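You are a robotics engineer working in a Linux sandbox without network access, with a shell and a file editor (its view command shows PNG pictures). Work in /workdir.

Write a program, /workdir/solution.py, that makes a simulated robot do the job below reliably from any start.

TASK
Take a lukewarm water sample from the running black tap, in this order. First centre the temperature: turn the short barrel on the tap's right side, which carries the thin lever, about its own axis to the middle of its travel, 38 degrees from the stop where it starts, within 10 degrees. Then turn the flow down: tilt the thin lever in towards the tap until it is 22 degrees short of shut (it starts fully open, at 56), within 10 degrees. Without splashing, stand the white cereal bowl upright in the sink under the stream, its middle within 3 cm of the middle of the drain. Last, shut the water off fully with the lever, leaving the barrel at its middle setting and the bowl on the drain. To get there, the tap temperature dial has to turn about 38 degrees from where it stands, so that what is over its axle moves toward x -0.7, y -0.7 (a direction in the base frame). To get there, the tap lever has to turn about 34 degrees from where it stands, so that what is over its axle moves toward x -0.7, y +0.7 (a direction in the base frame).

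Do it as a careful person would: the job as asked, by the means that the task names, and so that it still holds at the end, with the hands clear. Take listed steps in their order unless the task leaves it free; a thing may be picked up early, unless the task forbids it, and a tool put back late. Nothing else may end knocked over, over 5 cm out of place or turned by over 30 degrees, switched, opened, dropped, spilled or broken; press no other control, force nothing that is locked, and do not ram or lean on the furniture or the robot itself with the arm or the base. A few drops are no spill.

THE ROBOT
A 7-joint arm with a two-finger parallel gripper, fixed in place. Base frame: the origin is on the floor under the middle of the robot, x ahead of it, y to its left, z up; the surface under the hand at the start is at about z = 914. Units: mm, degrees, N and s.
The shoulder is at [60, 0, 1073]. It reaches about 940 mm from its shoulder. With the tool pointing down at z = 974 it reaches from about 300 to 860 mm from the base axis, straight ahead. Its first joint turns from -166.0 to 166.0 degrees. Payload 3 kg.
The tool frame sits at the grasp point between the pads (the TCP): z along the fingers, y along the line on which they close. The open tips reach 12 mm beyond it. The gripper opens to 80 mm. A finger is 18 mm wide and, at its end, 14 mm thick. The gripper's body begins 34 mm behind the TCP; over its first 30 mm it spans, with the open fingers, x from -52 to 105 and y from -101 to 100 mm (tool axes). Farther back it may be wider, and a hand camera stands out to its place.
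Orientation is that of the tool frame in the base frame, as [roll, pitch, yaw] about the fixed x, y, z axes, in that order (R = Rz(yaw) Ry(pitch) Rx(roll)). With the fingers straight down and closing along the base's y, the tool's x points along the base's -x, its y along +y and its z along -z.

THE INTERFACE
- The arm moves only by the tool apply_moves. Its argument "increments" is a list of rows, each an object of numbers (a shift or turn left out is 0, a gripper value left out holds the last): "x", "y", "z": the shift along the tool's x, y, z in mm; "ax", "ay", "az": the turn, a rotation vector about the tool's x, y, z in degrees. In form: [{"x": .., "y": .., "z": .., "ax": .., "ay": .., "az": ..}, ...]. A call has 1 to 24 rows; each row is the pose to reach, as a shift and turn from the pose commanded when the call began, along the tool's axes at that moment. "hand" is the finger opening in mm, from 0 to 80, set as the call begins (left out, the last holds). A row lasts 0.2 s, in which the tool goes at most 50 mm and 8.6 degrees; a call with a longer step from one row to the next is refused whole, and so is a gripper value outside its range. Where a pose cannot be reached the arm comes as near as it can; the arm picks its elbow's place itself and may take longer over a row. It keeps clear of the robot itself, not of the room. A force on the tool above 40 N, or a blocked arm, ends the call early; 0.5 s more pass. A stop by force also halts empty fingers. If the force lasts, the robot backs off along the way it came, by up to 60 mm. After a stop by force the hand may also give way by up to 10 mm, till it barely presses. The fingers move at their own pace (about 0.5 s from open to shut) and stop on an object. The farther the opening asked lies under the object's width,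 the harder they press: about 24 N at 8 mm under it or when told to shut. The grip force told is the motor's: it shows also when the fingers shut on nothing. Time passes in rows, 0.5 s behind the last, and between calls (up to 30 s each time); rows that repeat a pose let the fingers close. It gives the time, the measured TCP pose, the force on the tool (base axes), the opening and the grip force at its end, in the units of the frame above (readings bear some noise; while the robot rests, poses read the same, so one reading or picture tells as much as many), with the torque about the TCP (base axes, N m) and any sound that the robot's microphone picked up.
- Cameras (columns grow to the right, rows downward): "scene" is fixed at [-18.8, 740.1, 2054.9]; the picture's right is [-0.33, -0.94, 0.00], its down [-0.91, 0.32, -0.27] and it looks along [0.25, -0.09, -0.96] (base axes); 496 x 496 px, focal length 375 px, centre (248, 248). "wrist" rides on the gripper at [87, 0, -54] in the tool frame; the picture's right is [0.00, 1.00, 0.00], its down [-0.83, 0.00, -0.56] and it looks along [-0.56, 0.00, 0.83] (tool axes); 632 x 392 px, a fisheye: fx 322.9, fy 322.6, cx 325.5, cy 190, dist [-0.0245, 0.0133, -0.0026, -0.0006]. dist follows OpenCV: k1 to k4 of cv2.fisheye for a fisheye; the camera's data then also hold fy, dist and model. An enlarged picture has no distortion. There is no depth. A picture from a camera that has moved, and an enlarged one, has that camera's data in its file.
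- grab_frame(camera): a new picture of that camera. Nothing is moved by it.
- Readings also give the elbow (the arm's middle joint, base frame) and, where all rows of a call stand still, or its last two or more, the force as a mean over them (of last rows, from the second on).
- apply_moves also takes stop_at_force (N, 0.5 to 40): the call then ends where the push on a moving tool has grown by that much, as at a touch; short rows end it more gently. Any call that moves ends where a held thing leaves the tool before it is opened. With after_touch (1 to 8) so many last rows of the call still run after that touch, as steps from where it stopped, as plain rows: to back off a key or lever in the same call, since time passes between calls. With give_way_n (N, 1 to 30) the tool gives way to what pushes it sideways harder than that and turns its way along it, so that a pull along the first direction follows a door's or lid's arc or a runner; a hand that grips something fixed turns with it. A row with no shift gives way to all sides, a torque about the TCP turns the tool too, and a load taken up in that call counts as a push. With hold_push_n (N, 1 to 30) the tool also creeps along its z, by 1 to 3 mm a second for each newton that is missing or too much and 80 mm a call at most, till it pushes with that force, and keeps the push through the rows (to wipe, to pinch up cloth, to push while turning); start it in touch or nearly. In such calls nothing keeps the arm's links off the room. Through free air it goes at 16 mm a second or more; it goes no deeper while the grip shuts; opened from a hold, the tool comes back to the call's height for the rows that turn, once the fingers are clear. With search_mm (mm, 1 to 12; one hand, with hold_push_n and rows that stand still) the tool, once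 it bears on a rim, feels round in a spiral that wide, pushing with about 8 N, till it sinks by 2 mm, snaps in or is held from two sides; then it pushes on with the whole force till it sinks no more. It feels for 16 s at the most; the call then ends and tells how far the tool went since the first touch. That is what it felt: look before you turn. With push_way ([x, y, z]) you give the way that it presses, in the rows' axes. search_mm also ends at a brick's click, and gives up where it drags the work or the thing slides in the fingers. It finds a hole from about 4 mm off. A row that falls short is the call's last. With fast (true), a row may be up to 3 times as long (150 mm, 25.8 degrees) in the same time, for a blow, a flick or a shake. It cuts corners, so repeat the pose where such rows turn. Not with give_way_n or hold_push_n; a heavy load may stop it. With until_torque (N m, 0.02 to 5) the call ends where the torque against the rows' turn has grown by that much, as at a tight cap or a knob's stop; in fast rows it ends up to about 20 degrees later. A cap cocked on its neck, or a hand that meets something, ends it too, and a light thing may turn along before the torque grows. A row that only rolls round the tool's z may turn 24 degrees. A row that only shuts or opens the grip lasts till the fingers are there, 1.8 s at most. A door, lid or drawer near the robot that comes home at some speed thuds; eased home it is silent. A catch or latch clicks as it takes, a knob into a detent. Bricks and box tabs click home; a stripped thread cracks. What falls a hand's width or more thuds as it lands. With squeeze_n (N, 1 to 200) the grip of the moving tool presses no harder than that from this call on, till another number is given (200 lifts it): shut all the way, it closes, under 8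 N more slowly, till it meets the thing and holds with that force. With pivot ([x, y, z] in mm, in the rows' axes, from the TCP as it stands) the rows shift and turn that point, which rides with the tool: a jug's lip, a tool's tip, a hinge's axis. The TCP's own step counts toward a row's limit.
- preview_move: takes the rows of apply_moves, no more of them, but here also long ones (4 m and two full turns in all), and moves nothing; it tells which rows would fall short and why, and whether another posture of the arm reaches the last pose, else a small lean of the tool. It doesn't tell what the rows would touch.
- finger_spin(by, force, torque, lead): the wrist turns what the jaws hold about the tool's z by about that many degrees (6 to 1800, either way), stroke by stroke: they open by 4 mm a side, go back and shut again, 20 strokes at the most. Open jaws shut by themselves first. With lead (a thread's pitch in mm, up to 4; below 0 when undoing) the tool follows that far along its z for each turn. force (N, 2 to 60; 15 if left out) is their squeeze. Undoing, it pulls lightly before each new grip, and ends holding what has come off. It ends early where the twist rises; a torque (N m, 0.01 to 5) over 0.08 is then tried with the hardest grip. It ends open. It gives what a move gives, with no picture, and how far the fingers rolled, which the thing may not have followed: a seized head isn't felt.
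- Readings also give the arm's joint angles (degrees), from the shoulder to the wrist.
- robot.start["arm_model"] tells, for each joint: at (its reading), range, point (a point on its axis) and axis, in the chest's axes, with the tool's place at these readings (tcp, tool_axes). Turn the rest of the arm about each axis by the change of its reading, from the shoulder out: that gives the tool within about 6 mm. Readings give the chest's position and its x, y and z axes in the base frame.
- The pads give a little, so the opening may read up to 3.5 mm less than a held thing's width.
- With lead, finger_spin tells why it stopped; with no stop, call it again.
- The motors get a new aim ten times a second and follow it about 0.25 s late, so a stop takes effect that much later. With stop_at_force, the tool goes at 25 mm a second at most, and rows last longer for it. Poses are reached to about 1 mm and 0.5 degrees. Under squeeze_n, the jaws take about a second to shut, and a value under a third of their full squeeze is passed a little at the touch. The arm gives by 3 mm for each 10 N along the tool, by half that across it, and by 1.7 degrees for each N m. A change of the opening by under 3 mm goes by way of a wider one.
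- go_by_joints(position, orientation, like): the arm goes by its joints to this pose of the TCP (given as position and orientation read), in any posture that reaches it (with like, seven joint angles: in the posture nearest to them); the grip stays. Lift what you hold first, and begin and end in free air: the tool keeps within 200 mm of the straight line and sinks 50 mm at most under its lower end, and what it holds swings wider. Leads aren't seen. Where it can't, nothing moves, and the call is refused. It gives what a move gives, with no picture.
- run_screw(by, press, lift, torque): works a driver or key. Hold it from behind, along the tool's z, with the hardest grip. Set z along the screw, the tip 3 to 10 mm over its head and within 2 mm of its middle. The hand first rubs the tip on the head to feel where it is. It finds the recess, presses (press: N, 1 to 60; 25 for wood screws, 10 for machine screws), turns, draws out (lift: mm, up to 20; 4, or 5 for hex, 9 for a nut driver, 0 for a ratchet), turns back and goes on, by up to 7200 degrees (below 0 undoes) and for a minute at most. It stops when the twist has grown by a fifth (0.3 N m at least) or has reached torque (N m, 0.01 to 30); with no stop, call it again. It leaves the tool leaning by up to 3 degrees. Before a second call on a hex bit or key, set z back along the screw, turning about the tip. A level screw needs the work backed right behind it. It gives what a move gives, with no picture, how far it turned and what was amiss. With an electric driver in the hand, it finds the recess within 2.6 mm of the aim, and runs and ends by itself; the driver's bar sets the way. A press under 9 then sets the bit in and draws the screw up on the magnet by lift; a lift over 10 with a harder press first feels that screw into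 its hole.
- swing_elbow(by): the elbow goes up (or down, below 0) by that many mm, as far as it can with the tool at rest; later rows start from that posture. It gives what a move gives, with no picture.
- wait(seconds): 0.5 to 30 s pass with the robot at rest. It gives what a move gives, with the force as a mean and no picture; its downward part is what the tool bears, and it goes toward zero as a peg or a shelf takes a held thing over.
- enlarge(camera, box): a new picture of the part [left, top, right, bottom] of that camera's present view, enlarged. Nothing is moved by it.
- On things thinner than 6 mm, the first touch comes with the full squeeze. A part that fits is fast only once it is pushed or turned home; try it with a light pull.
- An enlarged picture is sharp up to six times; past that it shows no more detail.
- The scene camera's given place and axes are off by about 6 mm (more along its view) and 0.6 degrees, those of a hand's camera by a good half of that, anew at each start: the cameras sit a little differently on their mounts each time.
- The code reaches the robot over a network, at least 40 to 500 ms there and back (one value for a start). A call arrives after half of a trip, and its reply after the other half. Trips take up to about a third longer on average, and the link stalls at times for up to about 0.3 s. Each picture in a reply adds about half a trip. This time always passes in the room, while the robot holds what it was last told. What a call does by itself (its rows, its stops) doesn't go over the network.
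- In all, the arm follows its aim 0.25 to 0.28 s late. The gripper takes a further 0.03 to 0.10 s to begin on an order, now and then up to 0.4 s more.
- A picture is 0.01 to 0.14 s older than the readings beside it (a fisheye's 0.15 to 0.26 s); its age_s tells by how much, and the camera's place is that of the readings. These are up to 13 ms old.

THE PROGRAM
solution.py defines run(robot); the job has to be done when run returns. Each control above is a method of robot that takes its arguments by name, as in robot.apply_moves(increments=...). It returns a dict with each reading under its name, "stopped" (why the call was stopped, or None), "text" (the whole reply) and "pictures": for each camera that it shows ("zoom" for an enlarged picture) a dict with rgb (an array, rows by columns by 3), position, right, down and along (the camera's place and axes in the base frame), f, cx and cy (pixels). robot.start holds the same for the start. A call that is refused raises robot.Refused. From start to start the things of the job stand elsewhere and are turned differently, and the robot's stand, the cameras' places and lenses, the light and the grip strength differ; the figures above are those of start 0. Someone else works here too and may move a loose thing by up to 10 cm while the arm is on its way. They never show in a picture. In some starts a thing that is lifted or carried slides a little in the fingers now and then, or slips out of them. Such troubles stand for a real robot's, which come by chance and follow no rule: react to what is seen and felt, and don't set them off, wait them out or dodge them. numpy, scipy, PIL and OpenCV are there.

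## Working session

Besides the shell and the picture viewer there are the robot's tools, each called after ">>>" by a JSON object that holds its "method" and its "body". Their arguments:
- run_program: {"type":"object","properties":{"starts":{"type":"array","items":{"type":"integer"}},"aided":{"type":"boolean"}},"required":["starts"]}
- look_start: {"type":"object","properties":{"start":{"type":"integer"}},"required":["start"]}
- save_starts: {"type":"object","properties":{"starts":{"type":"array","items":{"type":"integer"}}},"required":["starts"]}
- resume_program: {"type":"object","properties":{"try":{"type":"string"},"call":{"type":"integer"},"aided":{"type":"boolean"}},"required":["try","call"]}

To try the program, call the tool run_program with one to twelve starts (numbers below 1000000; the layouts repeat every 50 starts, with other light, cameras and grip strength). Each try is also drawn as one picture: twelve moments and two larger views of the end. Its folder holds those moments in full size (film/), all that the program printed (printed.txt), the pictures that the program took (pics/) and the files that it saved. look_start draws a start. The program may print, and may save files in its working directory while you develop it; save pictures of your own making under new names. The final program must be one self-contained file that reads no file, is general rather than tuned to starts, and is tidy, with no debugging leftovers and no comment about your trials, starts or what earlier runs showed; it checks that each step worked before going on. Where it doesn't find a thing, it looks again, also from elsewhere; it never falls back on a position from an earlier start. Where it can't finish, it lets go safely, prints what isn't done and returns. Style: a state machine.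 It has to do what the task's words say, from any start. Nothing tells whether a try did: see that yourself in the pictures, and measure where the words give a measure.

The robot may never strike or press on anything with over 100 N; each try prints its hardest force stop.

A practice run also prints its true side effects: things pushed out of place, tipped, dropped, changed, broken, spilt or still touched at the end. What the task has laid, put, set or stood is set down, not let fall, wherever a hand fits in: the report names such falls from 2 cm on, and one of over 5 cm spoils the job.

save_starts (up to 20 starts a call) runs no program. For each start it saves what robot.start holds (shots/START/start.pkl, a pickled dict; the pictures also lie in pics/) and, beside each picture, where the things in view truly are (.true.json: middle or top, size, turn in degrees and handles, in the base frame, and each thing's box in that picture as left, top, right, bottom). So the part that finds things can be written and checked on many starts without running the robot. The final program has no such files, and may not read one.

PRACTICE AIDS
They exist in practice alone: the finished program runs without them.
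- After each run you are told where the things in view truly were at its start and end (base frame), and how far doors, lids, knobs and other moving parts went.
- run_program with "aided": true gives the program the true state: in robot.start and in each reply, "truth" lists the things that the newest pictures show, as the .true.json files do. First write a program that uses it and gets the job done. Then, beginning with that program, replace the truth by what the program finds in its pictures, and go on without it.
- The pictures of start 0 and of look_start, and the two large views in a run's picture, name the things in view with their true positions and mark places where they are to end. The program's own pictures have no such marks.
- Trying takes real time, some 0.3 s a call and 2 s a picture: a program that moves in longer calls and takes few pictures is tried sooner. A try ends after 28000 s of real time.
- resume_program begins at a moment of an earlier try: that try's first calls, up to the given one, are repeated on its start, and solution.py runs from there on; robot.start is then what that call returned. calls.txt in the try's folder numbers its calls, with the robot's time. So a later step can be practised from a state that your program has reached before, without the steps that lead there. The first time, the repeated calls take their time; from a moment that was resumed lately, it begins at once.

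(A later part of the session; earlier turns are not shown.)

```bash
cd /workdir && cat dev/see.py
```

```text
"""Takes a lukewarm water sample: centre the tap's barrel, turn the flow down,
stand the bowl on the drain, shut the water off.

Lengths are in mm and angles in degrees.  Most geometry is given in the sink frame: its
origin is on the floor under the tap, u points to the wall, v to the left and z up.
"""
from collections import Counter
from functools import partial
from itertools import repeat

import cv2
import numpy as np
from scipy.optimize import least_squares
from scipy.spatial.transform import Rotation

UP = np.array([0.0, 0.0, 1.0])

# Shapes in the sink frame.  A rod is (one end, other end, radius).
COUNTER_Z, BASIN_Z = 914.0, 695.0
NECK = [(0, -4.8, 1025), (0, -4.8, 1132), (-2.8, -5.2, 1150), (-11.7, -6.5, 1164), (-25.4, -8.4, 1173.8),
        (-45, -11.2, 1181.6), (-74, -15.5, 1187.6), (-111, -20.7, 1186), (-141.8, -25.2, 1177.5),
        (-161.4, -28, 1165), (-172.2, -29.5, 1147.6), (-171.6, -29.4, 1129)]
TAP = [((0, -4.8, 916.7), (0, -4.8, 919), 27.0), ((0, -4.8, 919), (0, -4.8, 1025), 22.9),
       ((0, -4.8, 975), (0, -77.3, 975), 22.1)] + [(a, b, 11.8) for a, b in zip(NECK, NECK[1:])]
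AXLE = np.array([0.0, -67.7, 975.0])
LEVER_HINGE, LEVER_LENGTH, LEVER_RADIUS = 9.0, 61.9, 5.4
SPRAYER = [(8, -313, z) for z in (930, 970, 1010, 1050)]
DRAIN, DRAIN_RADIUS = np.array([-164.5, -4.5]), 58.0

# The bowl's outside as (height, radius), from the rim down, and a finger pad's outline in the tool frame.
BOWL_SHAPE = np.array([(68, 73.5), (66.5, 75), (62, 74.3), (56, 73), (46, 70), (36, 65), (26, 58), (16, 49),
                       (6, 39), (0, 35)])
RIM_HEIGHT, RIM_RADIUS = 66.5, 75.0
MOUNT_SPREAD = np.array([3, 3, 4, 0.3, 0.3, 0.3])
PAD = np.array([(9.6, 0.8, 8.4), (9.6, 9.0, 8.4), (9.6, 8.9, -5.6), (-9.6, 8.9, -5.6), (-9.6, 0.8, -5.6)])


def unit(v):
    v = np.asarray(v, float)
    return v / np.maximum(np.linalg.norm(v, axis=-1, keepdims=True), 1e-9)


def turn(vector):
    """Rotation matrix of a rotation vector."""
    return Rotation.from_rotvec(vector, degrees=True).as_matrix()


def heading(azimuth, dip=0.0):
    """Unit vector at an azimuth, dipping below the level."""
    a, d = np.radians(azimuth), np.radians(dip)
    return np.stack([np.cos(a) * np.cos(d), np.sin(a) * np.cos(d), -np.sin(d) + 0 * a], axis=-1)


def axes_from(z, x):
    """Axes (as columns) with this z, and x as near to the given one as can be."""
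    z = unit(z)
    x = unit(np.asarray(x, float) - z * np.dot(x, z))
    return np.column_stack([x, np.cross(z, x), z])


def circle(centre, axis, radius, count):
    frame = axes_from(axis, np.eye(3)[np.argmin(np.abs(axis))])
    return np.asarray(centre) + radius * heading(np.arange(count) * 360 / count) @ frame.T


def grid(*ranges):
    return np.stack(np.meshgrid(*ranges, indexing="ij"), axis=-1).reshape(-1, len(ranges))


class Frame:
    """An origin and axes (as columns)."""

    def __init__(self, origin, axes):
        self.origin, self.axes = np.asarray(origin, float), np.asarray(axes, float)

    def out(self, points):
        return np.asarray(points, float) @ self.axes.T + self.origin

    def into(self, points):
        return (np.asarray(points, float) - self.origin) @ self.axes

    def moved(self, shift, rotation=(0, 0, 0)):
        """This frame shifted along and turned about its own axes."""
        return Frame(self.out(shift), self.axes @ turn(rotation))

    def __matmul__(self, other):
        return Frame(self.out(other.origin), self.axes @ other.axes)

    def gap(self, other):
        """The shift and turn, in this frame's axes, that lead to another frame."""
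        return self.into(other.origin), Rotation.from_matrix(self.axes.T @ other.axes).as_rotvec(degrees=True)

    def inverse(self):
        return Frame(self.into(np.zeros(3)), self.axes.T)

    def tilt(self):
        return np.degrees(np.arccos(np.clip(self.axes[2, 2], -1, 1)))


def spot(u, v, z):
    return Frame([u, v, z], np.eye(3))


def lever_frame(tilt, dial):
    """The lever (along z, from its hinge) when tilted out from shut, on the barrel turned from its stop."""
    return spot(*AXLE).moved([0, 0, 0], [0, -dial, 0]).moved(LEVER_HINGE * UP, [tilt, 0, 0])


def lever_rod(tilt, dial):
    return *lever_frame(tilt, dial).out([0 * UP, LEVER_LENGTH * UP]), LEVER_RADIUS


class View:
    """A picture and the camera that took it; `free` marks the pixels that the hand doesn't hide."""

    def __init__(self, picture, tool=None, opening=80.0, mount=np.zeros(6)):
        self.rgb = cv2.GaussianBlur(picture["rgb"].astype(np.float32), (0, 0), 0.7)
        self.grey = self.rgb.mean(axis=2)
        self.focal = np.array([picture["f"], picture.get("fy", picture["f"])])
        self.centre = np.array([picture["cx"], picture["cy"]]) - 0.5
        self.dist = picture["dist"] if picture.get("model") == "fisheye" else None
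        self.given = Frame(picture["position"], np.column_stack([picture[k] for k in ("right", "down", "along")]))
        self.tool, self.opening = tool, opening
        self.remount(mount)
        self.free = np.ones(self.grey.shape, np.uint8)
        if tool is not None:
            self.hide_hand()
        self.free = cv2.erode(self.free, np.ones((5, 5)), borderValue=0)

    def remount(self, mount):
        self.camera = self.given.moved(mount[:3], mount[3:])

    def hide_hand(self):
        gap = self.opening / 2
        boxes = [grid((-12, 12), side * (gap + np.array(ys)), zs) for side in (-1, 1)
                 for ys, zs in (((-3, 17), (-13, 15)), ((0, 30), (-34, -10)))]
        boxes += [grid((-20, 20), (y, y + 26), (-50, -32)) for y in range(-104, 104, 26)]
        for corners in boxes:
            self.fill(self.free, self.tool.out(corners), 0)
        rows, columns = np.indices(self.grey.shape)
        self.free[np.hypot(columns - self.centre[0], rows - self.centre[1]) > 335] = 0

    def fill(self, mask, points, value=1):
        """Paint the convex outline of the points."""
        hull = cv2.convexHull(np.round(np.clip(self.project(points), -2000, 2000) * 8).astype(np.int32))
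        cv2.fillConvexPoly(mask, hull, value, shift=3)

    def project(self, points):
        p = self.camera.into(points)
        if self.dist is None:
            scale = 1 / np.maximum(p[..., 2], 1.0)
        else:
            off = np.maximum(np.hypot(p[..., 0], p[..., 1]), 1e-9)
            angle = np.minimum(np.arctan2(off, p[..., 2]), 1.5)
            scale = angle * np.polyval([*self.dist[::-1], 1.0], angle ** 2) / off
        return self.centre + self.focal * p[..., :2] * scale[..., None]

    @staticmethod
    def sample(image, pixels):
        """Values at rows of pixels (n, m, 2); zero outside the picture."""
        return cv2.remap(image, pixels.astype(np.float32), None, cv2.INTER_LINEAR)

    def shows(self, pixels):
        return self.sample(self.free, pixels.reshape(-1, *pixels.shape[-2:])).reshape(pixels.shape[:-1]) > 0

    def normals(self, points, tangents, inner):
        """Pixels of outline points, and the outline's normals there, pointing away from `inner`."""
        pixels = self.project(points)
        normals = unit(self.project(points + tangents) - pixels)[:, ::-1] * [1, -1]
        return pixels, normals * np.sign(np.sum(normals * (pixels - self.project(inner)), axis=1))[:, None]

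    def edges(self, pixels, normals, reach, dark_inside):
        """The best edge within `reach` pixels along each normal: its offset and its contrast."""
        offsets = np.arange(-reach - 1, reach + 1.1, 0.5)
        lines = pixels[:, None] + normals[:, None] * offsets[:, None]
        colours = self.sample(self.rgb, lines)
        step = colours[:, 4:] - colours[:, :-4]
        step = step.mean(axis=2) if dark_inside else np.sqrt((step ** 2).mean(axis=2))
        contrast = step / ((colours[:, 4:] + colours[:, :-4]).mean(axis=2) / 2 + 15)
        rows = np.arange(len(pixels))
        best = np.argmax(step * (1 - 0.4 * (offsets[2:-2] / reach) ** 2), axis=1)
        near = np.clip(best[:, None] + np.arange(-3, 4), 0, step.shape[1] - 1)
        weights = np.maximum(step[rows[:, None], near], 1e-3) ** 4
        return np.sum(offsets[2:-2][near] * weights, axis=1) / weights.sum(axis=1), contrast[rows, best]


def rod_outline(view, frame, rods, others=()):
    """Points (in `frame`) on the outline that rods show in a view, with their pixels and normals."""
    eye = frame.into(view.camera.origin)
    mask = np.zeros(view.grey.shape, np.uint8)
    for a, b, radius in (*rods, *others):
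        way = np.subtract(b, a)
        view.fill(mask, frame.out(np.vstack([circle(a, way, radius, 24), circle(b, way, radius, 24)])))
    parts = []
    for a, b, radius in rods:
        a, b = np.array(a, float), np.array(b, float)
        local = axes_from(b - a, eye - a)
        lean = min(radius / np.dot(eye - a, local[:, 0]), 1.0)
        count = max(1, int(np.linalg.norm(b - a) / min(5, radius / 2)))
        spine = a + (b - a) * (np.arange(count)[:, None] + 0.5) / count
        for side in (-1, 1):
            rim = radius * local @ [lean, side * np.sqrt(1 - lean ** 2), 0]
            parts.append(np.hstack([spine + rim, np.tile(local[:, 2], (count, 1)), spine]))
        for end in (a, b):
            ring = circle(end, b - a, radius, int(radius) + 14)
            parts.append(np.hstack([ring, np.cross(local[:, 2], ring - end) / radius, np.tile(end, (len(ring), 1))]))
    points, tangents, inner = np.hsplit(np.vstack(parts), 3)
    pixels, normals = view.normals(frame.out(points), tangents @ frame.axes.T, frame.out(inner))
    across = pixels[:, None] + normals[:, None] * np.array([[1.5], [4.0]])
    keep = ~view.sample(mask, across).any(axis=1) & view.shows(across).all(axis=1)
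    return points[keep], pixels[keep], normals[keep]


def tap_outline(view, sink, lever):
    return rod_outline(view, sink, TAP, [lever_rod(*lever)])


def lever_outline(view, sink, lever):
    """The lever's outline, with its points in the lever's own frame."""
    points, pixels, normals = rod_outline(view, sink, [lever_rod(*lever)], TAP[1:4])
    return lever_frame(*lever).into(points), pixels, normals


def pad_outline(view, tool):
    gap = np.array([0, view.opening / 2, 0])
    sides = np.diff(PAD, axis=0)
    points = (gap + PAD[:-1] + np.linspace(0.25, 0.75, 4)[:, None, None] * sides).reshape(-1, 3)
    points, tangents, inner = (np.vstack([one, one * [1, -1, 1]]) for one in (
        points, np.tile(unit(sides), (4, 1)), np.tile(gap + [0, 3, 3], (len(points), 1))))
    return points, *view.normals(tool.out(points), tangents @ tool.axes.T, tool.out(inner))


def bowl_outline(view, bowl, count=90):
    surface = np.vstack([circle(UP * height, UP, radius, 72) for height, radius in BOWL_SHAPE])
    eye = bowl.into(view.camera.origin)
    middle = UP * RIM_HEIGHT * 0.6
    seen = (surface - eye) @ axes_from(middle - eye, np.cross(middle - eye, [1, 0.3, 0.1]))
    flat = seen[:, :2] / np.maximum(seen[:, 2:], 1.0)
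    hull = cv2.convexHull(flat.astype(np.float32), returnPoints=False)[:, 0]
    hull = np.r_[hull, hull[0]]
    run = np.r_[0, np.cumsum(np.linalg.norm(np.diff(flat[hull], axis=0), axis=1))]
    points = np.column_stack([np.interp(np.arange(count) / count * run[-1], run, c) for c in surface[hull].T])
    tangents = unit(np.roll(points, -1, axis=0) - np.roll(points, 1, axis=0))
    pixels, normals = view.normals(bowl.out(points), tangents @ bowl.axes.T, bowl.out(middle))
    keep = view.shows(pixels[:, None] + normals[:, None] * np.array([[-3.0], [3.0]])).all(axis=1)
    return points[keep], pixels[keep], normals[keep]


def fit_outlines(parts, start, spread, reaches, dark):
    """Fit numbers x, each within about its `spread` of 0, so that outlines lie on edges in pictures.

    parts(x) lists (view, frame, outline function).  Edges are sought within each of `reaches` pixels in turn.
    Returns x, and for each part the share of its outline that was found where it belongs."""
    x, spread = np.array(start, float), np.array(spread, float)

    def misses(x):
        return [np.sum((view.project(frame.out(points)) - found) * normals, axis=1)
                for (view, frame, _), (points, found, normals, _) in zip(parts(x), matches)]

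    def soft_misses(x):
        miss = np.concatenate(misses(x)) * 4 / reach
        return np.r_[np.sign(miss) * np.sqrt(np.log1p(miss ** 2)) * weights * reach / 4, x / spread]

    for reach in reaches:
        matches = []
        for view, frame, outline in parts(x):
            points, pixels, normals = outline(view, frame)
            offsets, contrast = view.edges(pixels, normals, reach, dark) if len(points) else (np.zeros(0),) * 2
            matches.append((points, pixels + normals * offsets[:, None], normals,
                            np.clip(contrast / (0.4 if dark else 0.15), 0, 1)))
        weights = np.concatenate([match[3] for match in matches])
        x = least_squares(soft_misses, x, x_scale=spread, max_nfev=12).x
    return x, [np.sum((np.abs(miss) < 1.4) & (match[3] > 0.3)) / max(len(miss), 25)
               for miss, match in zip(misses(x), matches)]


def darker_inside(view, pixels, normals, gap):
    """How much darker it is just inside than just outside each point of several outlines (n, m, 2); up to 1."""
    inside, outside = (view.sample(view.grey, pixels + side * gap * normals) + 8 for side in (-1, 1))
    return np.clip(np.log(outside / inside), -0.3, 0.8) / 0.8


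def snap_to_tap(view, sink, lever):
    """Search round a rough sink frame for the place where the tap's outline fits the view best."""
    for span, yaws, gap in ((56, np.arange(-6, 7, 3.0), 4), (9, np.arange(-4, 4.5, 1.0), 2.5)):
        points, _, normals = tap_outline(view, sink, lever)
        if len(points) < 60:
            return sink, 0.0
        shifts = grid(np.linspace(-span, span, 21), np.linspace(-span, span, 21), [0.0])
        tries = (view.project(sink.out(shifts[:, None] + points @ turn(UP * yaw).T)) for yaw in yaws)
        scores = np.array([np.mean(darker_inside(view, p, normals, gap) * view.shows(p), axis=1) for p in tries])
        k, n = np.unravel_index(scores.argmax(), scores.shape)
        sink = sink.moved(shifts[n], UP * yaws[k])
    return sink, scores.max()


def fit_mount(view):
    """A first estimate of the hand camera's mounting error, from where it shows the finger pads."""
    def parts(x):
        view.remount(x)
        return [(view, view.tool, pad_outline)]

    view.remount(np.zeros(6))
    points, _, normals = pad_outline(view, view.tool)
    shifts = grid(np.arange(-10, 10.5), np.arange(-10, 10.5), np.arange(-16, 17, 2.0))
    pixels = view.project(view.tool.out(points) - (shifts @ view.given.axes.T)[:, None])
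    ranked = shifts[np.argsort(-darker_inside(view, pixels, normals, 4).mean(axis=1))]
    fits = [fit_outlines(parts, [*shift, 0, 0, 0], MOUNT_SPREAD, (8, 4, 2), True) for shift in ranked[:20]]
    return max(fits, key=lambda fit: fit[1])[0]


def fit_tap(views, sink, lever, mount):
    """Fit the sink frame and the hand camera's mounting error to the tap and the pads in several views.

    Returns both, and the least share of the tap's outline that any view shows where it belongs."""
    level = Frame([*sink.origin[:2], 0.0], sink.axes)

    def parts(x):
        for view in views:
            view.remount(x[4:])
        return [(view, level.moved(x[:3], UP * x[3]), partial(tap_outline, lever=lever)) for view in views] + [
            (view, view.tool, pad_outline) for view in views]

    x, shares = fit_outlines(parts, [0, 0, sink.origin[2], 0, *mount], [30, 30, 1, 5, *MOUNT_SPREAD],
                             (10, 6, 4, 2, 2), True)
    return level.moved(x[:3], UP * x[3]), x[4:], min(shares[:len(views)])


def fit_lever(view, sink):
    """The lever's tilt and the barrel's turn as a view shows them, and the share of the lever's outline found."""
    def contrast(lever, shift=np.zeros(3), weight=1.0):
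        _, pixels, normals = lever_outline(view, sink.moved(shift), lever)
        if not len(pixels):
            return 0.0
        inside, outside = view.sample(view.grey, pixels + np.array([-3, 3])[:, None, None] * normals)
        return np.mean(outside - weight * inside) * min(len(pixels), 20)

    def parts(x):
        frame, lever = sink.moved(x[2:]), rough + x[:2]
        return [(view, frame @ lever_frame(*lever), lambda view, _: lever_outline(view, frame, lever)),
                (view, frame, partial(tap_outline, lever=lever))]

    rough = max(grid(np.arange(0, 57, 7.0), np.arange(0, 76, 7.5)), key=contrast)
    fits = [fit_outlines(parts, [0, dial, 0, 0, 0], [15, 15, 1, 1, 1], (8, 5, 3, 2), True) for dial in (0, -8, 8)]
    # Light on the lever's end face makes a second edge there; the true one has the brighter outside.
    x, shares = max(fits, key=lambda fit: contrast(rough + fit[0][:2], fit[0][2:], 0.3))
    return rough + x[:2], shares[0]


def fit_bowl(view, sink, guesses, spread, least=0.65):
    """The bowl's frame (at its foot, in the sink frame) that fits a view best, or None if no guess leads to it.

    `spread` is how far a guess may be off, in shift (3) and tilt (2); the `least` share of the outline must show."""
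    def place(x):
        return guess.moved(x[:3] + RIM_HEIGHT * UP, [*x[3:], 0]).moved(-RIM_HEIGHT * UP)

    best, bowl = least, None
    for guess, search in [(guess, 2.5) for guess in guesses[:1]] + [(guess, spread[0]) for guess in guesses]:
        scale = view.focal[0] / np.linalg.norm(sink.out(guess.origin) - view.camera.origin)
        reaches = np.round(np.geomspace(np.clip(search * scale, 3, 30), 2, 6))
        x, (share,) = fit_outlines(lambda x: [(view, sink @ place(x), bowl_outline)],
                                   np.zeros(5), spread, reaches, False)
        if share > best and is_plain(view, sink @ place(x)):
            best, bowl = share, place(x)
        if best > 0.8:
            break
    return bowl


def is_plain(view, bowl):
    """Whether the bowl's mouth shows an even, light surface, unlike the counter or the drain."""
    mouth = np.vstack([circle(UP * RIM_HEIGHT, UP, radius, 60) for radius in (52, 58, 64)])
    pixels = view.project(bowl.out(mouth)).reshape(3, 60, 2)
    shown = view.shows(pixels)
    white = view.sample(view.rgb.min(axis=2), pixels) + 8
    steps = np.abs(np.log(white / np.roll(white, 1, axis=1)))
    return shown.sum() > 60 and np.median(steps[shown]) < 0.065 and np.median(white[shown]) > np.median(
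        view.rgb.min(axis=2))


class Plan:
    """A view laid out on level planes, over a grid of places in a frame."""

    def __init__(self, view, frame, us, vs):
        self.view, self.frame, self.cell = view, frame, us[1] - us[0]
        self.places = grid(us, vs, [0.0]).reshape(len(us), len(vs), 3)

    def at(self, image, height):
        """The image on the plane at this height, and where the view shows that plane."""
        pixels = self.view.project(self.frame.out(self.places + UP * height))
        return self.view.sample(image, pixels), self.view.shows(pixels)

    def slope(self, height):
        """The gradient of the log brightness on a plane (as complex numbers), and where it is known."""
        grey, shown = self.at(self.view.grey, height)
        along_u, along_v = np.gradient(np.log(grey + 8))
        return along_u + 1j * along_v, cv2.erode(np.uint8(shown), np.ones((7, 7)))

    def shifted(self, layer, offset):
        """For each place, the layer's value at this offset from it."""
        du, dv = np.asarray(offset[:2]) / self.cell
        return cv2.warpAffine(layer, np.float32([[1, 0, -dv], [0, 1, -du]]), layer.shape[::-1])


def find_sink(view):
    """A score and the rough sink frame, from the dark tap, the rim's straight edges and the smooth basin."""
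    span = np.arange(-1600, 1601, 8.0)
    plan = Plan(view, Frame(np.zeros(3), np.eye(3)), span, span)
    spine = [(0, -5, 940), (0, -5, 990), (0, -40, 975), (0, -65, 975), (0, -5, 1080),
             *NECK[::2], *NECK[5:8:2], *SPRAYER]
    thin = []
    for *_, height in spine:
        grey, shown = plan.at(view.grey, height)
        grey = cv2.blur(grey, (2, 2)) + 8
        around = cv2.morphologyEx(cv2.medianBlur(grey, 3), cv2.MORPH_CLOSE, np.ones((11, 11)))
        darker = np.clip(np.log(cv2.blur(around, (3, 3)) / grey) - 0.3, 0, 0.6) / 0.6
        thin.append(np.float32(darker * shown * (grey < 0.6 * np.median(view.grey) + 8)))
    slope, shown = plan.slope(COUNTER_Z)
    grain = cv2.GaussianBlur(np.dstack([(slope ** 2).real, (slope ** 2).imag, np.abs(slope) ** 2]), (0, 0), 1.5)
    grain = np.float32(grain[..., :2] / (grain[..., 2:] + 0.001) * shown[..., None])
    slope, shown = plan.slope(BASIN_Z)
    rough = np.float32(np.clip(cv2.blur(np.abs(slope), (5, 5)) / 0.06, 0, 1) - 0.5) * shown
    lengthwise = grid([-35, -490, -540], np.arange(-350, 351, 100))
    crosswise = grid(np.arange(-450, -49, 100), [-400])
    smooth = grid([-130], [-260, -180, -110, 110, 180, 260])
    found = []
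    for yaw in range(0, 360, 3):
        axes = turn(UP * yaw)[:2, :2]

        def mean(layers, points):
            return sum(plan.shifted(layer, axes @ point[:2]) for layer, point in zip(layers, points)) / len(points)

        lined = grain @ np.float32(heading(2 * yaw)[:2])
        score = (mean(thin, spine) + 0.6 * mean(repeat(lined), lengthwise) - 0.3 * mean(repeat(lined), crosswise)
                 - 0.3 * mean(repeat(rough), smooth) + 0.3 * plan.shifted(rough, axes @ DRAIN))
        depth, side = np.moveaxis(plan.places[..., :2] @ axes, -1, 0)
        score *= (depth > 600) & (np.hypot(depth, side) < 1250)
        found.append((score.max(), Frame(plan.places.reshape(-1, 3)[score.argmax()], turn(UP * yaw))))
    return max(found, key=lambda item: item[0])


def find_drain(view, sink):
    """The drain's middle in the sink frame, from the thin dark line round its flange, and that line's contrast."""
    ring = heading(np.arange(0, 360, 3.0))
    middle, best = np.array([*DRAIN, BASIN_Z]), 0.0
    for span, step, width in ((16, 1.0, 2.5), (2, 0.25, 2.0)):
        across = np.arange(-span, span + step / 2, step)
        tries = middle + grid(across, across, [0.0])
        scores = []
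        for radius in DRAIN_RADIUS + np.array([-1.0, 0.0, 1.0]):
            pixels = [view.project(sink.out(tries[:, None] + ring * (radius + k * width))) for k in (-1, 0, 1, 2)]
            inner, line, outer, floor = (np.log(view.sample(view.grey, p) + 8) for p in pixels)
            ridge = np.clip(outer - line, -0.1, 0.15) + 0.5 * np.clip(inner - line, -0.1, 0.15)
            scores.append(np.mean((ridge - np.minimum(np.abs(floor - outer), 0.1)) * view.shows(pixels[1]), axis=1))
        scores = np.max(scores, axis=0)
        middle, best = tries[scores.argmax()], scores.max()
    return middle[:2], best


def find_rims(view, sink, us, vs, foot, count):
    """Places within these ranges where a white disc as wide as the bowl's rim shows, best first."""
    margin = RIM_RADIUS + 30
    plan = Plan(view, sink, *(np.arange(low - margin, high + margin, 4.0) for low, high in (us, vs)))
    white, shown = plan.at(np.log(view.rgb.min(axis=2) + 8), foot + RIM_HEIGHT)
    white, shown = cv2.GaussianBlur(white, (0, 0), 0.8), cv2.erode(np.float32(shown), np.ones((7, 7)))
    score = np.zeros_like(white)
    for way in heading(np.arange(0, 360, 10.0)):
        deep, inner, outer = (plan.shifted(white, way * (RIM_RADIUS + k)) for k in (-22, -8, 9))
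        step = np.clip(inner - outer, -0.3, 0.5) - np.minimum(np.abs(deep - inner), 0.3)
        score += step * plan.shifted(shown, way * RIM_RADIUS)
    peaks = (score == cv2.dilate(score, np.ones((11, 11)))) & (score > 1.5)
    return [spot(u, v, foot) for u, v, _ in plan.places[peaks][np.argsort(-score[peaks])[:count]]]
```

```bash
cd /workdir && cat dev/sim.py && cat dev/summ.py && python3 dev/summ.py && cat dev/t26.py dev/t27.py dev/t35.py; ls runs | tail -40
```

```text
"""Runs the real state machine on a kinematic stand-in with perfect perception; reports clearances."""
import sys; sys.path.insert(0,'dev'); sys.path.insert(0,'.')
import model as M, numpy as np, types, cv2, builtins
from summ import load
from scipy.spatial.transform import Rotation
np.set_printoptions(precision=0,suppress=True,linewidth=200)
def module():
    S=types.ModuleType('S'); exec(open('dev/see.py').read()+open('dev/act.py').read(),S.__dict__); return S
def step(q,p,R,n=3):
    q=q.copy()
    for it in range(n):
        pc,Rc,P,A=M.fk(q); e=np.r_[(p-pc)/300,cv2.Rodrigues(R@Rc.T)[0].ravel()]
        J=np.vstack([np.cross(A,pc-P).T/300,A.T]); q=np.clip(q+np.degrees(J.T@np.linalg.solve(J@J.T+1e-5*np.eye(6),e)),M.RG[:,0],M.RG[:,1])
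    return q
class Fake:
    class Refused(Exception): pass
    def __init__(s,S,i,bowl=None):
        s.S=S; d,t,F,o=load(i); s.start=d; s.sink=S.Frame(o,F); s.b=[*s.sink.into([0,0,0])[:2],t['sink']['yaw']+90]
        s.q=np.array(d['joint angles']); s.op=80; s.log=[]; s.state=''; s.t=0; s.lever=np.array([56.,0]); s.swings=[]
        s.bowl=bowl or S.spot(*s.sink.into(t['cereal bowl']['centre'])[:2],914); s.held=None
    def pose(s): return s.S.Frame(*M.fk(s.q)[:2])
    def note(s):
        f=s.sink.inverse()@s.pose(); c={**M.clear(f.origin,f.axes,s.op),**M.armclear(s.b,s.q)}
        s.log.append((s.state,s.q.copy(),c,f.origin))
    def reply(s,stop=None):
        f=s.pose()
        if s.held: s.bowl=s.sink.inverse()@f@s.held
        return {'position':f.origin,'orientation':Rotation.from_matrix(f.axes).as_euler('xyz',degrees=True),'opening':s.op,'joint angles':s.q,'stopped':stop,'contact_force':[0,0,0]}
    def apply_moves(s,increments,hand=None,stop_at_force=None,**k):
        f0=s.pose(); tool=s.sink.inverse()@f0; s.t+=.7
        if hand is not None:
            s.op=max(hand,11)
            s.held=tool.inverse()@s.bowl if hand==0 and 'bowl' in s.state else None
        for r in increments:
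            g=f0.moved([r[a] for a in 'xyz'],[r['a'+a] for a in 'xyz']); f=s.pose(); sh,ro=f.gap(g); s.t+=.2
            for k in (.5,1): m=f.moved(sh*k,ro*k); s.q=step(s.q,m.origin,m.axes,2)
            s.note()
            if stop_at_force and s.held and (s.sink.inverse()@s.pose()@s.held).origin[2]<687: return s.reply('as much as was asked')
            if stop_at_force and s.state=='shut_off' and s.op<12 and s.sink.into(s.pose().origin)[1]>-65: return s.reply('as much as was asked')
        return s.reply()
    def swing_elbow(s,by):
        f=s.pose(); q0=s.q.copy(); s.t+=1.5
        for it in range(150):
            pc,Rc,P,A=M.fk(s.q); J=np.vstack([np.cross(A,pc-P).T/300,A.T]); n=np.linalg.svd(J)[2][-1]
            g=np.cross(A[:3],P[3]-P[:3])[:,2]@n[:3]
            if abs(g)<3: break
            s.q=step(s.q+n*np.sign(g)*min(2,abs(g)/5),f.origin,f.axes,2)
            if it%5==0: s.note()
        s.swings.append(('up',int(q0[2]),int(s.q[2]),int(s.q[1]))); return s.reply()
    def go_by_joints(s,position,orientation,like):
        q0=s.q.copy(); like=np.array(like); dev=0; s.t+=1.5
        for k in (.25,.5,.75,1): s.q=q0+(like-q0)*k; s.note(); dev=max(dev,np.linalg.norm(s.pose().origin-position))
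        s.swings.append((s.state,int(q0[4]),int(like[4]),int(abs(like-q0).max()),int(dev)))
        return s.reply()
def run(i,S=None,bowl=None,hook=None):
    S=S or module(); r=Fake(S,i,bowl); out=[]
    def pr(*a):
        if a[0]=='Step:': r.state=a[1]
        else: out.append(' '.join(map(str,a)))
        if hook: hook(r,a)
    S.print=pr; S.Job.look=lambda *a:None
    S.find_sink=lambda v:(1,r.sink); S.fit_mount=lambda v:np.zeros(6); S.snap_to_tap=lambda *a:(r.sink,1); S.fit_tap=lambda *a:(r.sink,np.zeros(6),1)
    S.fit_lever=lambda *a:(r.lever,1); S.find_drain=lambda *a:(S.DRAIN,1); S.fit_bowl=lambda *a:r.bowl
    S.Job.search=lambda j,v,us,vs,foot: r.bowl if abs(r.bowl.origin[2]-foot)<40 else None
    j=S.Job(r); wl=j.work_lever
    def work(tilt,**k): x=wl(tilt,**k); r.lever=np.array([22 if 5<tilt<40 else max(tilt,0),38]); return x
    j.work_lever=work; j.run(); r.out=out; return r
def report(i,r,lim=25):
    bad={}
    for st,q,c,p in r.log:
        for k,v in c.items():
            if (st,k) not in (('set_bowl','stream'),('check_bowl','stream')) and v<(lim if k.startswith('arm') else 12) and v<bad.get((st,k),99): bad[st,k]=int(v)
    Q=np.array([x[1] for x in r.log])
    print(i,[int(x) for x in r.b],'t',int(r.t),'min',Q.min(0),'max',Q.max(0),[o for o in r.out if 'Trouble' in o or 'Not' in o],{a[:9]+':'+b:v for (a,b),v in bad.items()}, 'swings',[(x[0][:5],*x[1:]) for x in r.swings])
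if __name__=='__main__':
    for i in [int(a) for a in sys.argv[1:]] or (27,7,0,6,10,33,1,3,31,4,5,11,14,8,19,2,18):
        r=run(i); report(i,r)
        if len(sys.argv)>1:
            print(r.swings); last=None
            for k,(st,q,c,p) in enumerate(r.log):
                if k%12==0: m=min((x for x in c if x.startswith('arm')),key=c.get); print('  ',st,p,q,m,int(c[m]))
import pickle,json,sys,glob,numpy as np
def load(i):
    d=pickle.load(open(f'/workdir/shots/{i}/start.pkl','rb'))
    t={}
    for c in ('scene','wrist'):
        for th in json.load(open(f'/workdir/shots/{i}/pics/000_{c}.true.json'))['things']: t[th['name']]=th
    a=np.radians(t['sink']['yaw']+90); R=np.array([[np.cos(a),-np.sin(a),0],[np.sin(a),np.cos(a),0],[0,0,1]])
    o=np.array([*t['sink']['top'][:2],0])+R@[265,0,0]
    return d,t,R,o
if __name__=='__main__':
  ids=sorted(int(p.split('/')[-1]) for p in glob.glob('shots/*'))
  for i in ids:
    d,t,R,o=load(i)
    f=lambda p:np.round(R.T@(np.array(p)-o)).astype(int).tolist()
    g=lambda n:f(t[n]['centre'])[:2] if n in t else None
    print(i,'yaw',t['sink']['yaw']+90,'base',f([0,0,0])[:2],'tcp',f(d['position']),'bowl',g('cereal bowl'),'r',int(np.hypot(*t['cereal bowl']['centre'][:2])),'soap',g('dish soap bottle'),'cam',f(d['pictures']['scene']['position']),int(d['pictures']['scene']['f']),'dial',t['tap temperature dial']['now'],t['tap lever']['now'])
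0 yaw 45.0 base [-855, -450] tcp [-362, -675, 1218] bowl [-343, -695] r 567 soap [-73, -625] cam [-345, 87, 2055] 375 dial 0.0 56.0
1 yaw -45.0 base [-805, -500] tcp [-376, -526, 1236] bowl [-468, -626] r 359 soap [-172, -532] cam [-346, 82, 2072] 379 dial 0.0 56.0
2 yaw 0.0 base [-705, -650] tcp [-398, -409, 1201] bowl [-290, -535] r 430 soap [-73, -622] cam [-110, -291, 2033] 373 dial 0.0 56.0
3 yaw 0.0 base [-805, -500] tcp [-301, -275, 1153] bowl [-267, -636] r 554 soap [-135, -532] cam [-233, -333, 2064] 416 dial 0.0 56.0
4 yaw -45.0 base [-755, -650] tcp [-331, -326, 1226] bowl [-359, -562] r 405 soap [-73, -449] cam [-346, -248, 2058] 347 dial 0.0 56.0
5 yaw 0.0 base [-755, -650] tcp [-416, -328, 1203] bowl [-443, -618] r 313 soap None cam [-261, -536, 2052] 383 dial 0.0 56.0
6 yaw 45.0 base [-855, -351] tcp [-357, -358, 1171] bowl [-266, -646] r 658 soap [-73, -621] cam [-436, -509, 2004] 400 dial 0.0 56.0
7 yaw 0.0 base [-855, -450] tcp [-498, -298, 1210] bowl [-146, -633] r 732 soap None cam [-646, -99, 1999] 452 dial 0.0 56.0
8 yaw 0.0 base [-755, -600] tcp [-381, -262, 1238] bowl [-203, -558] r 553 soap None cam [-225, -72, 2049] 461 dial 0.0 56.0
9 yaw 0.0 base [-805, -500] tcp [-531, -12, 1166] bowl [-453, -631] r 375 soap None cam [-51, -308, 2057] 392 dial 0.0 56.0
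10 yaw 45.0 base [-855, -250] tcp [-358, -224, 1180] bowl [-218, -586] r 720 soap [-73, -502] cam [-488, -200, 2027] 423 dial 0.0 56.0
11 yaw 0.0 base [-755, -650] tcp [-590, -198, 1182] bowl [-320, -500] r 460 soap None cam [-250, 64, 2013] 387 dial 0.0 56.0
12 yaw 0.0 base [-755, -650] tcp [-503, -168, 1188] bowl [-243, -553] r 521 soap None cam [-354, 76, 2028] 391 dial 0.0 56.0
13 yaw -45.0 base [-755, -650] tcp [-490, -359, 1180] bowl [-299, -571] r 462 soap [-150, -532] cam [-407, -267, 2055] 385 dial 0.0 56.0
14 yaw -45.0 base [-755, -600] tcp [-419, -177, 1159] bowl [-465, -537] r 296 soap None cam [-580, -41, 2041] 531 dial 0.0 56.0
15 yaw 0.0 base [-705, -650] tcp [-340, -526, 1226] bowl [-342, -587] r 368 soap [-125, -532] cam [-234, -78, 2068] 575 dial 0.0 56.0
16 yaw 0.0 base [-705, -650] tcp [-398, -186, 1158] bowl [-352, -516] r 377 soap None cam [-365, -22, 2036] 379 dial 0.0 56.0
17 yaw 45.0 base [-855, -450] tcp [-462, -604, 1203] bowl [-331, -623] r 551 soap [-142, -532] cam [-441, -489, 2002] 377 dial 0.0 56.0
18 yaw 0.0 base [-705, -650] tcp [-251, -648, 1235] bowl [-203, -626] r 502 soap [-73, -637] cam [-565, -321, 2048] 447 dial 0.0 56.0
19 yaw 0.0 base [-755, -550] tcp [-612, -113, 1174] bowl [-301, -478] r 459 soap None cam [-317, -269, 2002] 351 dial 0.0 56.0
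20 yaw 0.0 base [-755, -550] tcp [-369, -545, 1151] bowl [-264, -497] r 493 soap [-73, -600] cam [-273, 39, 2012] 410 dial 0.0 56.0
21 yaw 0.0 base [-755, -600] tcp [-573, -81, 1218] bowl [-332, -729] r 442 soap None cam [-390, -67, 2108] 334 dial 0.0 56.0
22 yaw 0.0 base [-805, -500] tcp [-329, -661, 1238] bowl [-356, -550] r 451 soap [-4, -532] cam [-284, -292, 2034] 441 dial 0.0 56.0
23 yaw 0.0 base [-805, -500] tcp [-608, -43, 1243] bowl [-381, -645] r 448 soap None cam [-436, -372, 2066] 322 dial 0.0 56.0
24 yaw 0.0 base [-705, -650] tcp [-380, -250, 1257] bowl [-275, -544] r 442 soap None cam [-61, -304, 2026] 374 dial 0.0 56.0
25 yaw 45.0 base [-855, -351] tcp [-417, -330, 1214] bowl [-324, -709] r 640 soap None cam [-258, -337, 2091] 352 dial 0.0 56.0
26 yaw 0.0 base [-805, -500] tcp [-273, -374, 1255] bowl [-330, -706] r 517 soap [-73, -500] cam [-491, -269, 2084] 338 dial 0.0 56.0
27 yaw -45.0 base [-855, -450] tcp [-595, -165, 1152] bowl [-240, -649] r 646 soap None cam [-112, -384, 2033] 392 dial 0.0 56.0
28 yaw 0.0 base [-755, -600] tcp [-482, -225, 1230] bowl [-274, -543] r 484 soap None cam [-204, -503, 1988] 483 dial 0.0 56.0
29 yaw -45.0 base [-755, -650] tcp [-542, -292, 1161] bowl [-283, -556] r 481 soap None cam [-294, 100, 2026] 346 dial 0.0 56.0
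30 yaw 0.0 base [-705, -650] tcp [-560, -199, 1206] bowl [-219, -562] r 493 soap None cam [-207, -405, 2037] 488 dial 0.0 56.0
31 yaw -90.0 base [-755, -650] tcp [-570, -140, 1246] bowl [-323, -474] r 466 soap None cam [-470, -427, 1965] 404 dial 0.0 56.0
32 yaw 0.0 base [-755, -550] tcp [-527, -151, 1253] bowl [-235, -496] r 522 soap None cam [-344, 25, 2012] 395 dial 0.0 56.0
33 yaw -45.0 base [-805, -600] tcp [-635, -228, 1159] bowl [-187, -704] r 627 soap None cam [-453, -74, 2086] 366 dial 0.0 56.0
34 yaw -45.0 base [-855, -450] tcp [-421, -130, 1186] bowl [-201, -680] r 693 soap None cam [-285, 87, 2049] 339 dial 0.0 56.0
35 yaw 0.0 base [-755, -600] tcp [-588, -110, 1189] bowl [-419, -504] r 349 soap None cam [-341, -241, 2045] 369 dial 0.0 56.0
36 yaw -45.0 base [-755, -650] tcp [-441, -393, 1222] bowl [-222, -689] r 534 soap None cam [-455, 4, 2077] 375 dial 0.0 56.0
37 yaw 0.0 base [-755, -650] tcp [-530, -137, 1193] bowl [-349, -558] r 416 soap None cam [-491, 6, 2026] 340 dial 0.0 56.0
38 yaw 0.0 base [-855, -450] tcp [-538, -224, 1214] bowl [-382, -513] r 477 soap None cam [-351, -238, 2021] 381 dial 0.0 56.0
39 yaw 45.0 base [-855, -450] tcp [-403, -457, 1187] bowl [-263, -733] r 656 soap None cam [-243, -98, 2104] 367 dial 0.0 56.0
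40 yaw 0.0 base [-755, -600] tcp [-294, -582, 1190] bowl [-291, -612] r 464 soap [-73, -579] cam [-347, 20, 2056] 382 dial 0.0 56.0
41 yaw 0.0 base [-755, -600] tcp [-298, -563, 1250] bowl [-175, -563] r 581 soap [28, -532] cam [-474, -83, 2037] 525 dial 0.0 56.0
42 yaw 0.0 base [-855, -450] tcp [-359, -551, 1164] bowl [-431, -518] r 429 soap [-73, -639] cam [-227, -129, 2041] 422 dial 0.0 56.0
43 yaw 0.0 base [-755, -650] tcp [-499, -182, 1152] bowl [-450, -541] r 323 soap None cam [-330, 48, 2055] 384 dial 0.0 56.0
44 yaw 45.0 base [-855, -351] tcp [-322, -179, 1176] bowl [-256, -664] r 675 soap None cam [-100, -340, 2056] 368 dial 0.0 56.0
45 yaw 45.0 base [-855, -250] tcp [-442, 52, 1153] bowl [-276, -602] r 677 soap None cam [-207, 1, 2046] 418 dial 0.0 56.0
46 yaw 45.0 base [-855, -250] tcp [-332, -346, 1224] bowl [-172, -620] r 776 soap None cam [-439, -429, 2016] 470 dial 0.0 56.0
47 yaw 45.0 base [-855, -350] tcp [-490, -517, 1206] bowl [-487, -570] r 429 soap [-194, -532] cam [-473, 3, 2053] 334 dial 0.0 56.0
48 yaw 0.0 base [-755, -600] tcp [-398, -313, 1167] bowl [-319, -506] r 446 soap [-166, -532] cam [-234, -432, 1992] 447 dial 0.0 56.0
49 yaw -90.0 base [-705, -650] tcp [-296, -612, 1229] bowl [-463, -555] r 259 soap [31, -532] cam [-510, -66, 2065] 317 dial 0.0 56.0
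import sys; sys.path.insert(0,'dev')
import sim, numpy as np
from multiprocessing import Pool
def one(i):
    r=sim.run(i); o={}
    for st,q,c,p in r.log:
        if st in('carry_bowl','set_bowl'):
            for k,v in c.items():
                if v<30 and v<o.get((st[:3],k),(99,))[0]: o[st[:3],k]=(int(v),*p.round().astype(int).tolist())
    Q=np.array([x[1] for x in r.log if x[0] in('carry_bowl','set_bowl')])
    return f"{i} {[int(round(x)) for x in r.b]} {[x for x in r.out if 'Trou' in x or 'Not' in x]} "+' '.join(f'{a}:{b}{v}' for (a,b),v in o.items())+f" q4min {Q[:,3].min():.0f} sw {[x[1:] for x in r.swings if 'carry' in x[0]]}"
if __name__=='__main__':
    with Pool(2) as p:
        for l in p.map(one,[int(a) for a in sys.argv[1:]] or range(36)): print(l)
import sys; sys.path.insert(0,'dev')
import sim, numpy as np
from multiprocessing import Pool
am=sim.Fake.apply_moves
def one(a):
    i,u,v=a
    def f(s,increments,**k):
        if s.state=='carry_bowl' and not getattr(s,'n0',0):
            for n in range(1,len(increments)+1):
                pass
            rep=am(s,increments,**k)
            if s.bowl.origin[2]<900:
                s.held=None; s.op=0; s.bowl=s.S.spot(u,v,695); s.n0=len(s.log); rep=s.reply('the held thing left')
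            return rep
        return am(s,increments,**k)
    sim.Fake.apply_moves=f
    r=sim.run(i); o={}
    for st,q,c,p in r.log[r.n0:]:
        if 'bowl' in st:
            for k,x in c.items():
                if x<8 and (k!='stream' or x<0) and x<o.get(k,(99,))[0]: o[k]=(int(x),st[:4],*p.round().astype(int).tolist())
    return i,u,v,[x[9:25] for x in r.out if 'Trou' in x or 'Not' in x][1:3],o
if __name__=='__main__':
    L=[int(a) for a in sys.argv[1:]]
    with Pool(2) as p:
        for l in p.imap(one,[(i,u,v) for u in (-340,-280,-230,-180,-130) for v in (-310,-250,-150,-60) for i in L]):
            if l[3] or l[4]: print(*l)
import sys; sys.path.insert(0,'dev')
import sim, numpy as np
from multiprocessing import Pool
def one(i):
    S=sim.module(); n=[0]
    def hook(r,a):
        if a==('Step:','check_bowl'):
            def fb(*x):
                n[0]+=1; return r.bowl if n[0]>1 else None
            S.fit_bowl=fb
    r=sim.run(i,S,hook=hook); o={}
    for st,q,c,p in r.log:
        if st in('check_bowl','shut_off'):
            for k,v in c.items():
                if v<25 and v<o.get((st[:3],k),(99,))[0]: o[st[:3],k]=(int(v),*p.round().astype(int).tolist())
    return i,r.out[-1],o
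if __name__=='__main__':
    with Pool(2) as p:
        for l in p.map(one,[0,7,10,18,27,31]): print(*l)
025_start31
025_start7
026_start10
026_start12
026_start155
026_start159
026_start166
026_start169
026_start31
026_start33
027_start169
027_start206
027_start207
027_start210
027_start214
027_start227
027_start231
027_start233
028_start0
028_start27
028_start31
028_start34
028_start7
028_start9
029_start305
029_start318
030_start36
030_start37
030_start38
030_start39
030_start40
030_start41
030_start42
030_start43
030_start44
030_start45
030_start46
030_start47
031_start48
031_start49
```

```bash
cd /workdir && ls runs/031_start49 runs/031_start49/pics && cat runs/031_start49/printed.txt && cat dev/lib.py dev/lib2.py
```

```text
runs/031_start49:
calls.txt
film
film.png
pics
printed.txt
solution.py

runs/031_start49/pics:
000_scene.json
000_scene.png
000_wrist.json
000_wrist.png
001_scene.json
001_scene.png
006_wrist.json
006_wrist.png
007_wrist.json
007_wrist.png
010_wrist.json
010_wrist.png
012_wrist.json
012_wrist.png
015_wrist.json
015_wrist.png
028_wrist.json
028_wrist.png
031_wrist.json
031_wrist.png
044_wrist.json
044_wrist.png
047_wrist.json
047_wrist.png
049_scene.json
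049_scene.png
053_wrist.json
053_wrist.png
057_wrist.json
057_wrist.png
061_wrist.json
061_wrist.png
064_scene.json
064_scene.png
067_wrist.json
067_wrist.png
072_wrist.json
072_wrist.png
076_wrist.json
076_wrist.png
082_wrist.json
082_wrist.png
086_wrist.json
086_wrist.png
089_wrist.json
089_wrist.png
093_scene.json
093_scene.png
096_wrist.json
096_wrist.png
100_wrist.json
100_wrist.png
104_wrist.json
104_wrist.png
107_scene.json
107_scene.png
110_wrist.json
110_wrist.png
114_wrist.json
114_wrist.png
118_wrist.json
118_wrist.png
123_wrist.json
123_wrist.png
127_wrist.json
127_wrist.png
130_wrist.json
130_wrist.png
147_wrist.json
147_wrist.png
Step: find_sink
Step: measure_tap
Step: centre_dial
The lever is at 56.0 and the barrel at 5.5 degrees.
Step: centre_dial
The lever is at 56.3 and the barrel at 37.8 degrees.
Step: lower_flow
The lever is at 56.1 and the barrel at 38.1 degrees.
Step: lower_flow
The lever is at 19.4 and the barrel at 37.7 degrees.
Step: find_drain
Step: find_bowl
Trouble: the bowl isn't in sight
Step: find_bowl
Trouble: the bowl isn't in sight
Step: find_bowl
Trouble: the bowl isn't in sight
Step: find_bowl
Trouble: the bowl isn't in sight
Step: find_bowl
Trouble: the bowl isn't in sight
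Step: find_bowl
Trouble: the bowl isn't in sight
Step: give_up
Step: shut_off
The lever is at 0.1 and the barrel at 36.9 degrees.
Not done: stand the bowl on the drain
import numpy as np, cv2, pickle
from scipy.spatial.transform import Rotation as Rot
def unit(v):
    v=np.asarray(v,float); return v/np.linalg.norm(v)
def Rz(a): return Rot.from_euler('z',a,degrees=True).as_matrix()
def axes(z,x):
    z=unit(z); x=np.asarray(x,float); x=unit(x-z*(x@z)); return np.column_stack([x,np.cross(z,x),z])
class Arm:
    def __init__(s,robot):
        s.r=robot; s.take(robot.start); s.n=0
    def take(s,rep):
        s.last=rep; s.p=np.array(rep['position'],float); s.R=Rot.from_euler('xyz',rep['orientation'],degrees=True).as_matrix()
        return rep
    def rows(s,way,step=40,turn=7):
        out=[]; p0,R0=s.p,s.R
        for p,R in way:
            p=np.asarray(p,float); rv=Rot.from_matrix(R0.T@R).as_rotvec()
            n=max(1,int(np.ceil(max(np.linalg.norm(p-p0)/step,np.degrees(np.linalg.norm(rv))/turn))))
            for k in range(1,n+1):
                out.append((p0+(p-p0)*k/n,R0@Rot.from_rotvec(rv*k/n).as_matrix()))
            p0,R0=p,R
        return out
    def inc(s,ps):
        o=[]
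        for p,R in ps:
            d=s.R.T@(p-s.p); a=Rot.from_matrix(s.R.T@R).as_rotvec(degrees=True)
            o.append(dict(zip(('x','y','z','ax','ay','az'),map(float,(*d,*a)))))
        return o
    def go(s,way,step=40,turn=7,**kw):
        ps=s.rows(way,step,turn)
        for i in range(0,len(ps),24):
            rep=s.take(s.r.apply_moves(increments=s.inc(ps[i:i+24]),**kw))
            if rep['stopped']: print('STOP',rep['stopped']); break
        return rep
    def save(s,pic,name):
        pickle.dump(pic,open(name+'.pkl','wb'))
def frame(truth):
    t={x['name']:x for x in truth}
    F=Rz(t['sink']['yaw']+90); o=np.array([*t['sink']['top'][:2],0])+F@[265,0,0]
    return F,o,t
def project(pic,P):
    P=np.atleast_2d(P)-pic['position']; x,y,z=P@pic['right'],P@pic['down'],P@pic['along']
    if pic.get('model')=='fisheye':
        r=np.hypot(x,y); th=np.arctan2(r,z); k=pic['dist']; td=th*(1+k[0]*th**2+k[1]*th**4+k[2]*th**6+k[3]*th**8)
        s=td/np.maximum(r,1e-9); return np.column_stack([pic['cx']+pic['f']*x*s,pic['cy']+pic['fy']*y*s])
    return np.column_stack([pic['cx']+pic['f']*x/z,pic['cy']+pic['f']*y/z])
def dirv(az,el): az,el=np.radians([az,el]); return np.array([np.cos(az)*np.cos(el),np.sin(az)*np.cos(el),-np.sin(el)])
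def lever(al,be):
    B=Rot.from_rotvec([0,-be,0],degrees=True).as_matrix(); L=B@Rot.from_rotvec([al,0,0],degrees=True).as_matrix()
    return np.array([0,-67,975])+B@[0,0,9],L
class Arm2(Arm):
    def go(s,way,step=40,turn=7,hold=0,**kw):
        ps=s.rows(way,step,turn); ps+=ps[-1:]*hold
        for i in range(0,len(ps),24):
            ch=ps[i:i+24]; rep=s.take(s.r.apply_moves(increments=s.inc(ch),**kw)); s.m=s.p.copy(); s.mR=s.R.copy()
            if rep['stopped']: print('STOP',rep['stopped']); break
            if np.linalg.norm(s.p-ch[-1][0])<12: s.p,s.R=np.array(ch[-1][0]),ch[-1][1]
            else: print('SHORT',rep['text'])
        return rep
    def say(s,tag):
        r=s.last; print(tag,'t',r['time'],'err',(s.m-s.p).round(1),round(np.degrees(Rot.from_matrix(s.R.T@s.mR).magnitude()),1),'F',r['contact_force'],'T',r['wrist_torque'],'op',r['opening'],r['grasp_force'],'q',np.round(r['joint angles']).astype(int).tolist(),[(k,v) for k,v in r.items() if 'sound' in k or 'heard' in k])
def rimgrip(c,g,tilt=24,lean=0,depth=20,side=1,rad=67):
    e=np.array([np.cos(np.radians(g)),np.sin(np.radians(g)),0]); up=np.array([0,0,1.]); t=np.radians(tilt)
    z=-(up*np.cos(t)+e*np.sin(t)); x=np.cross(up,e)*side; R=axes(z,x)
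    R=R@Rot.from_rotvec([0,-lean,0],degrees=True).as_matrix()
    return np.array(c,float)+e*rad+up*(68-depth),R
```

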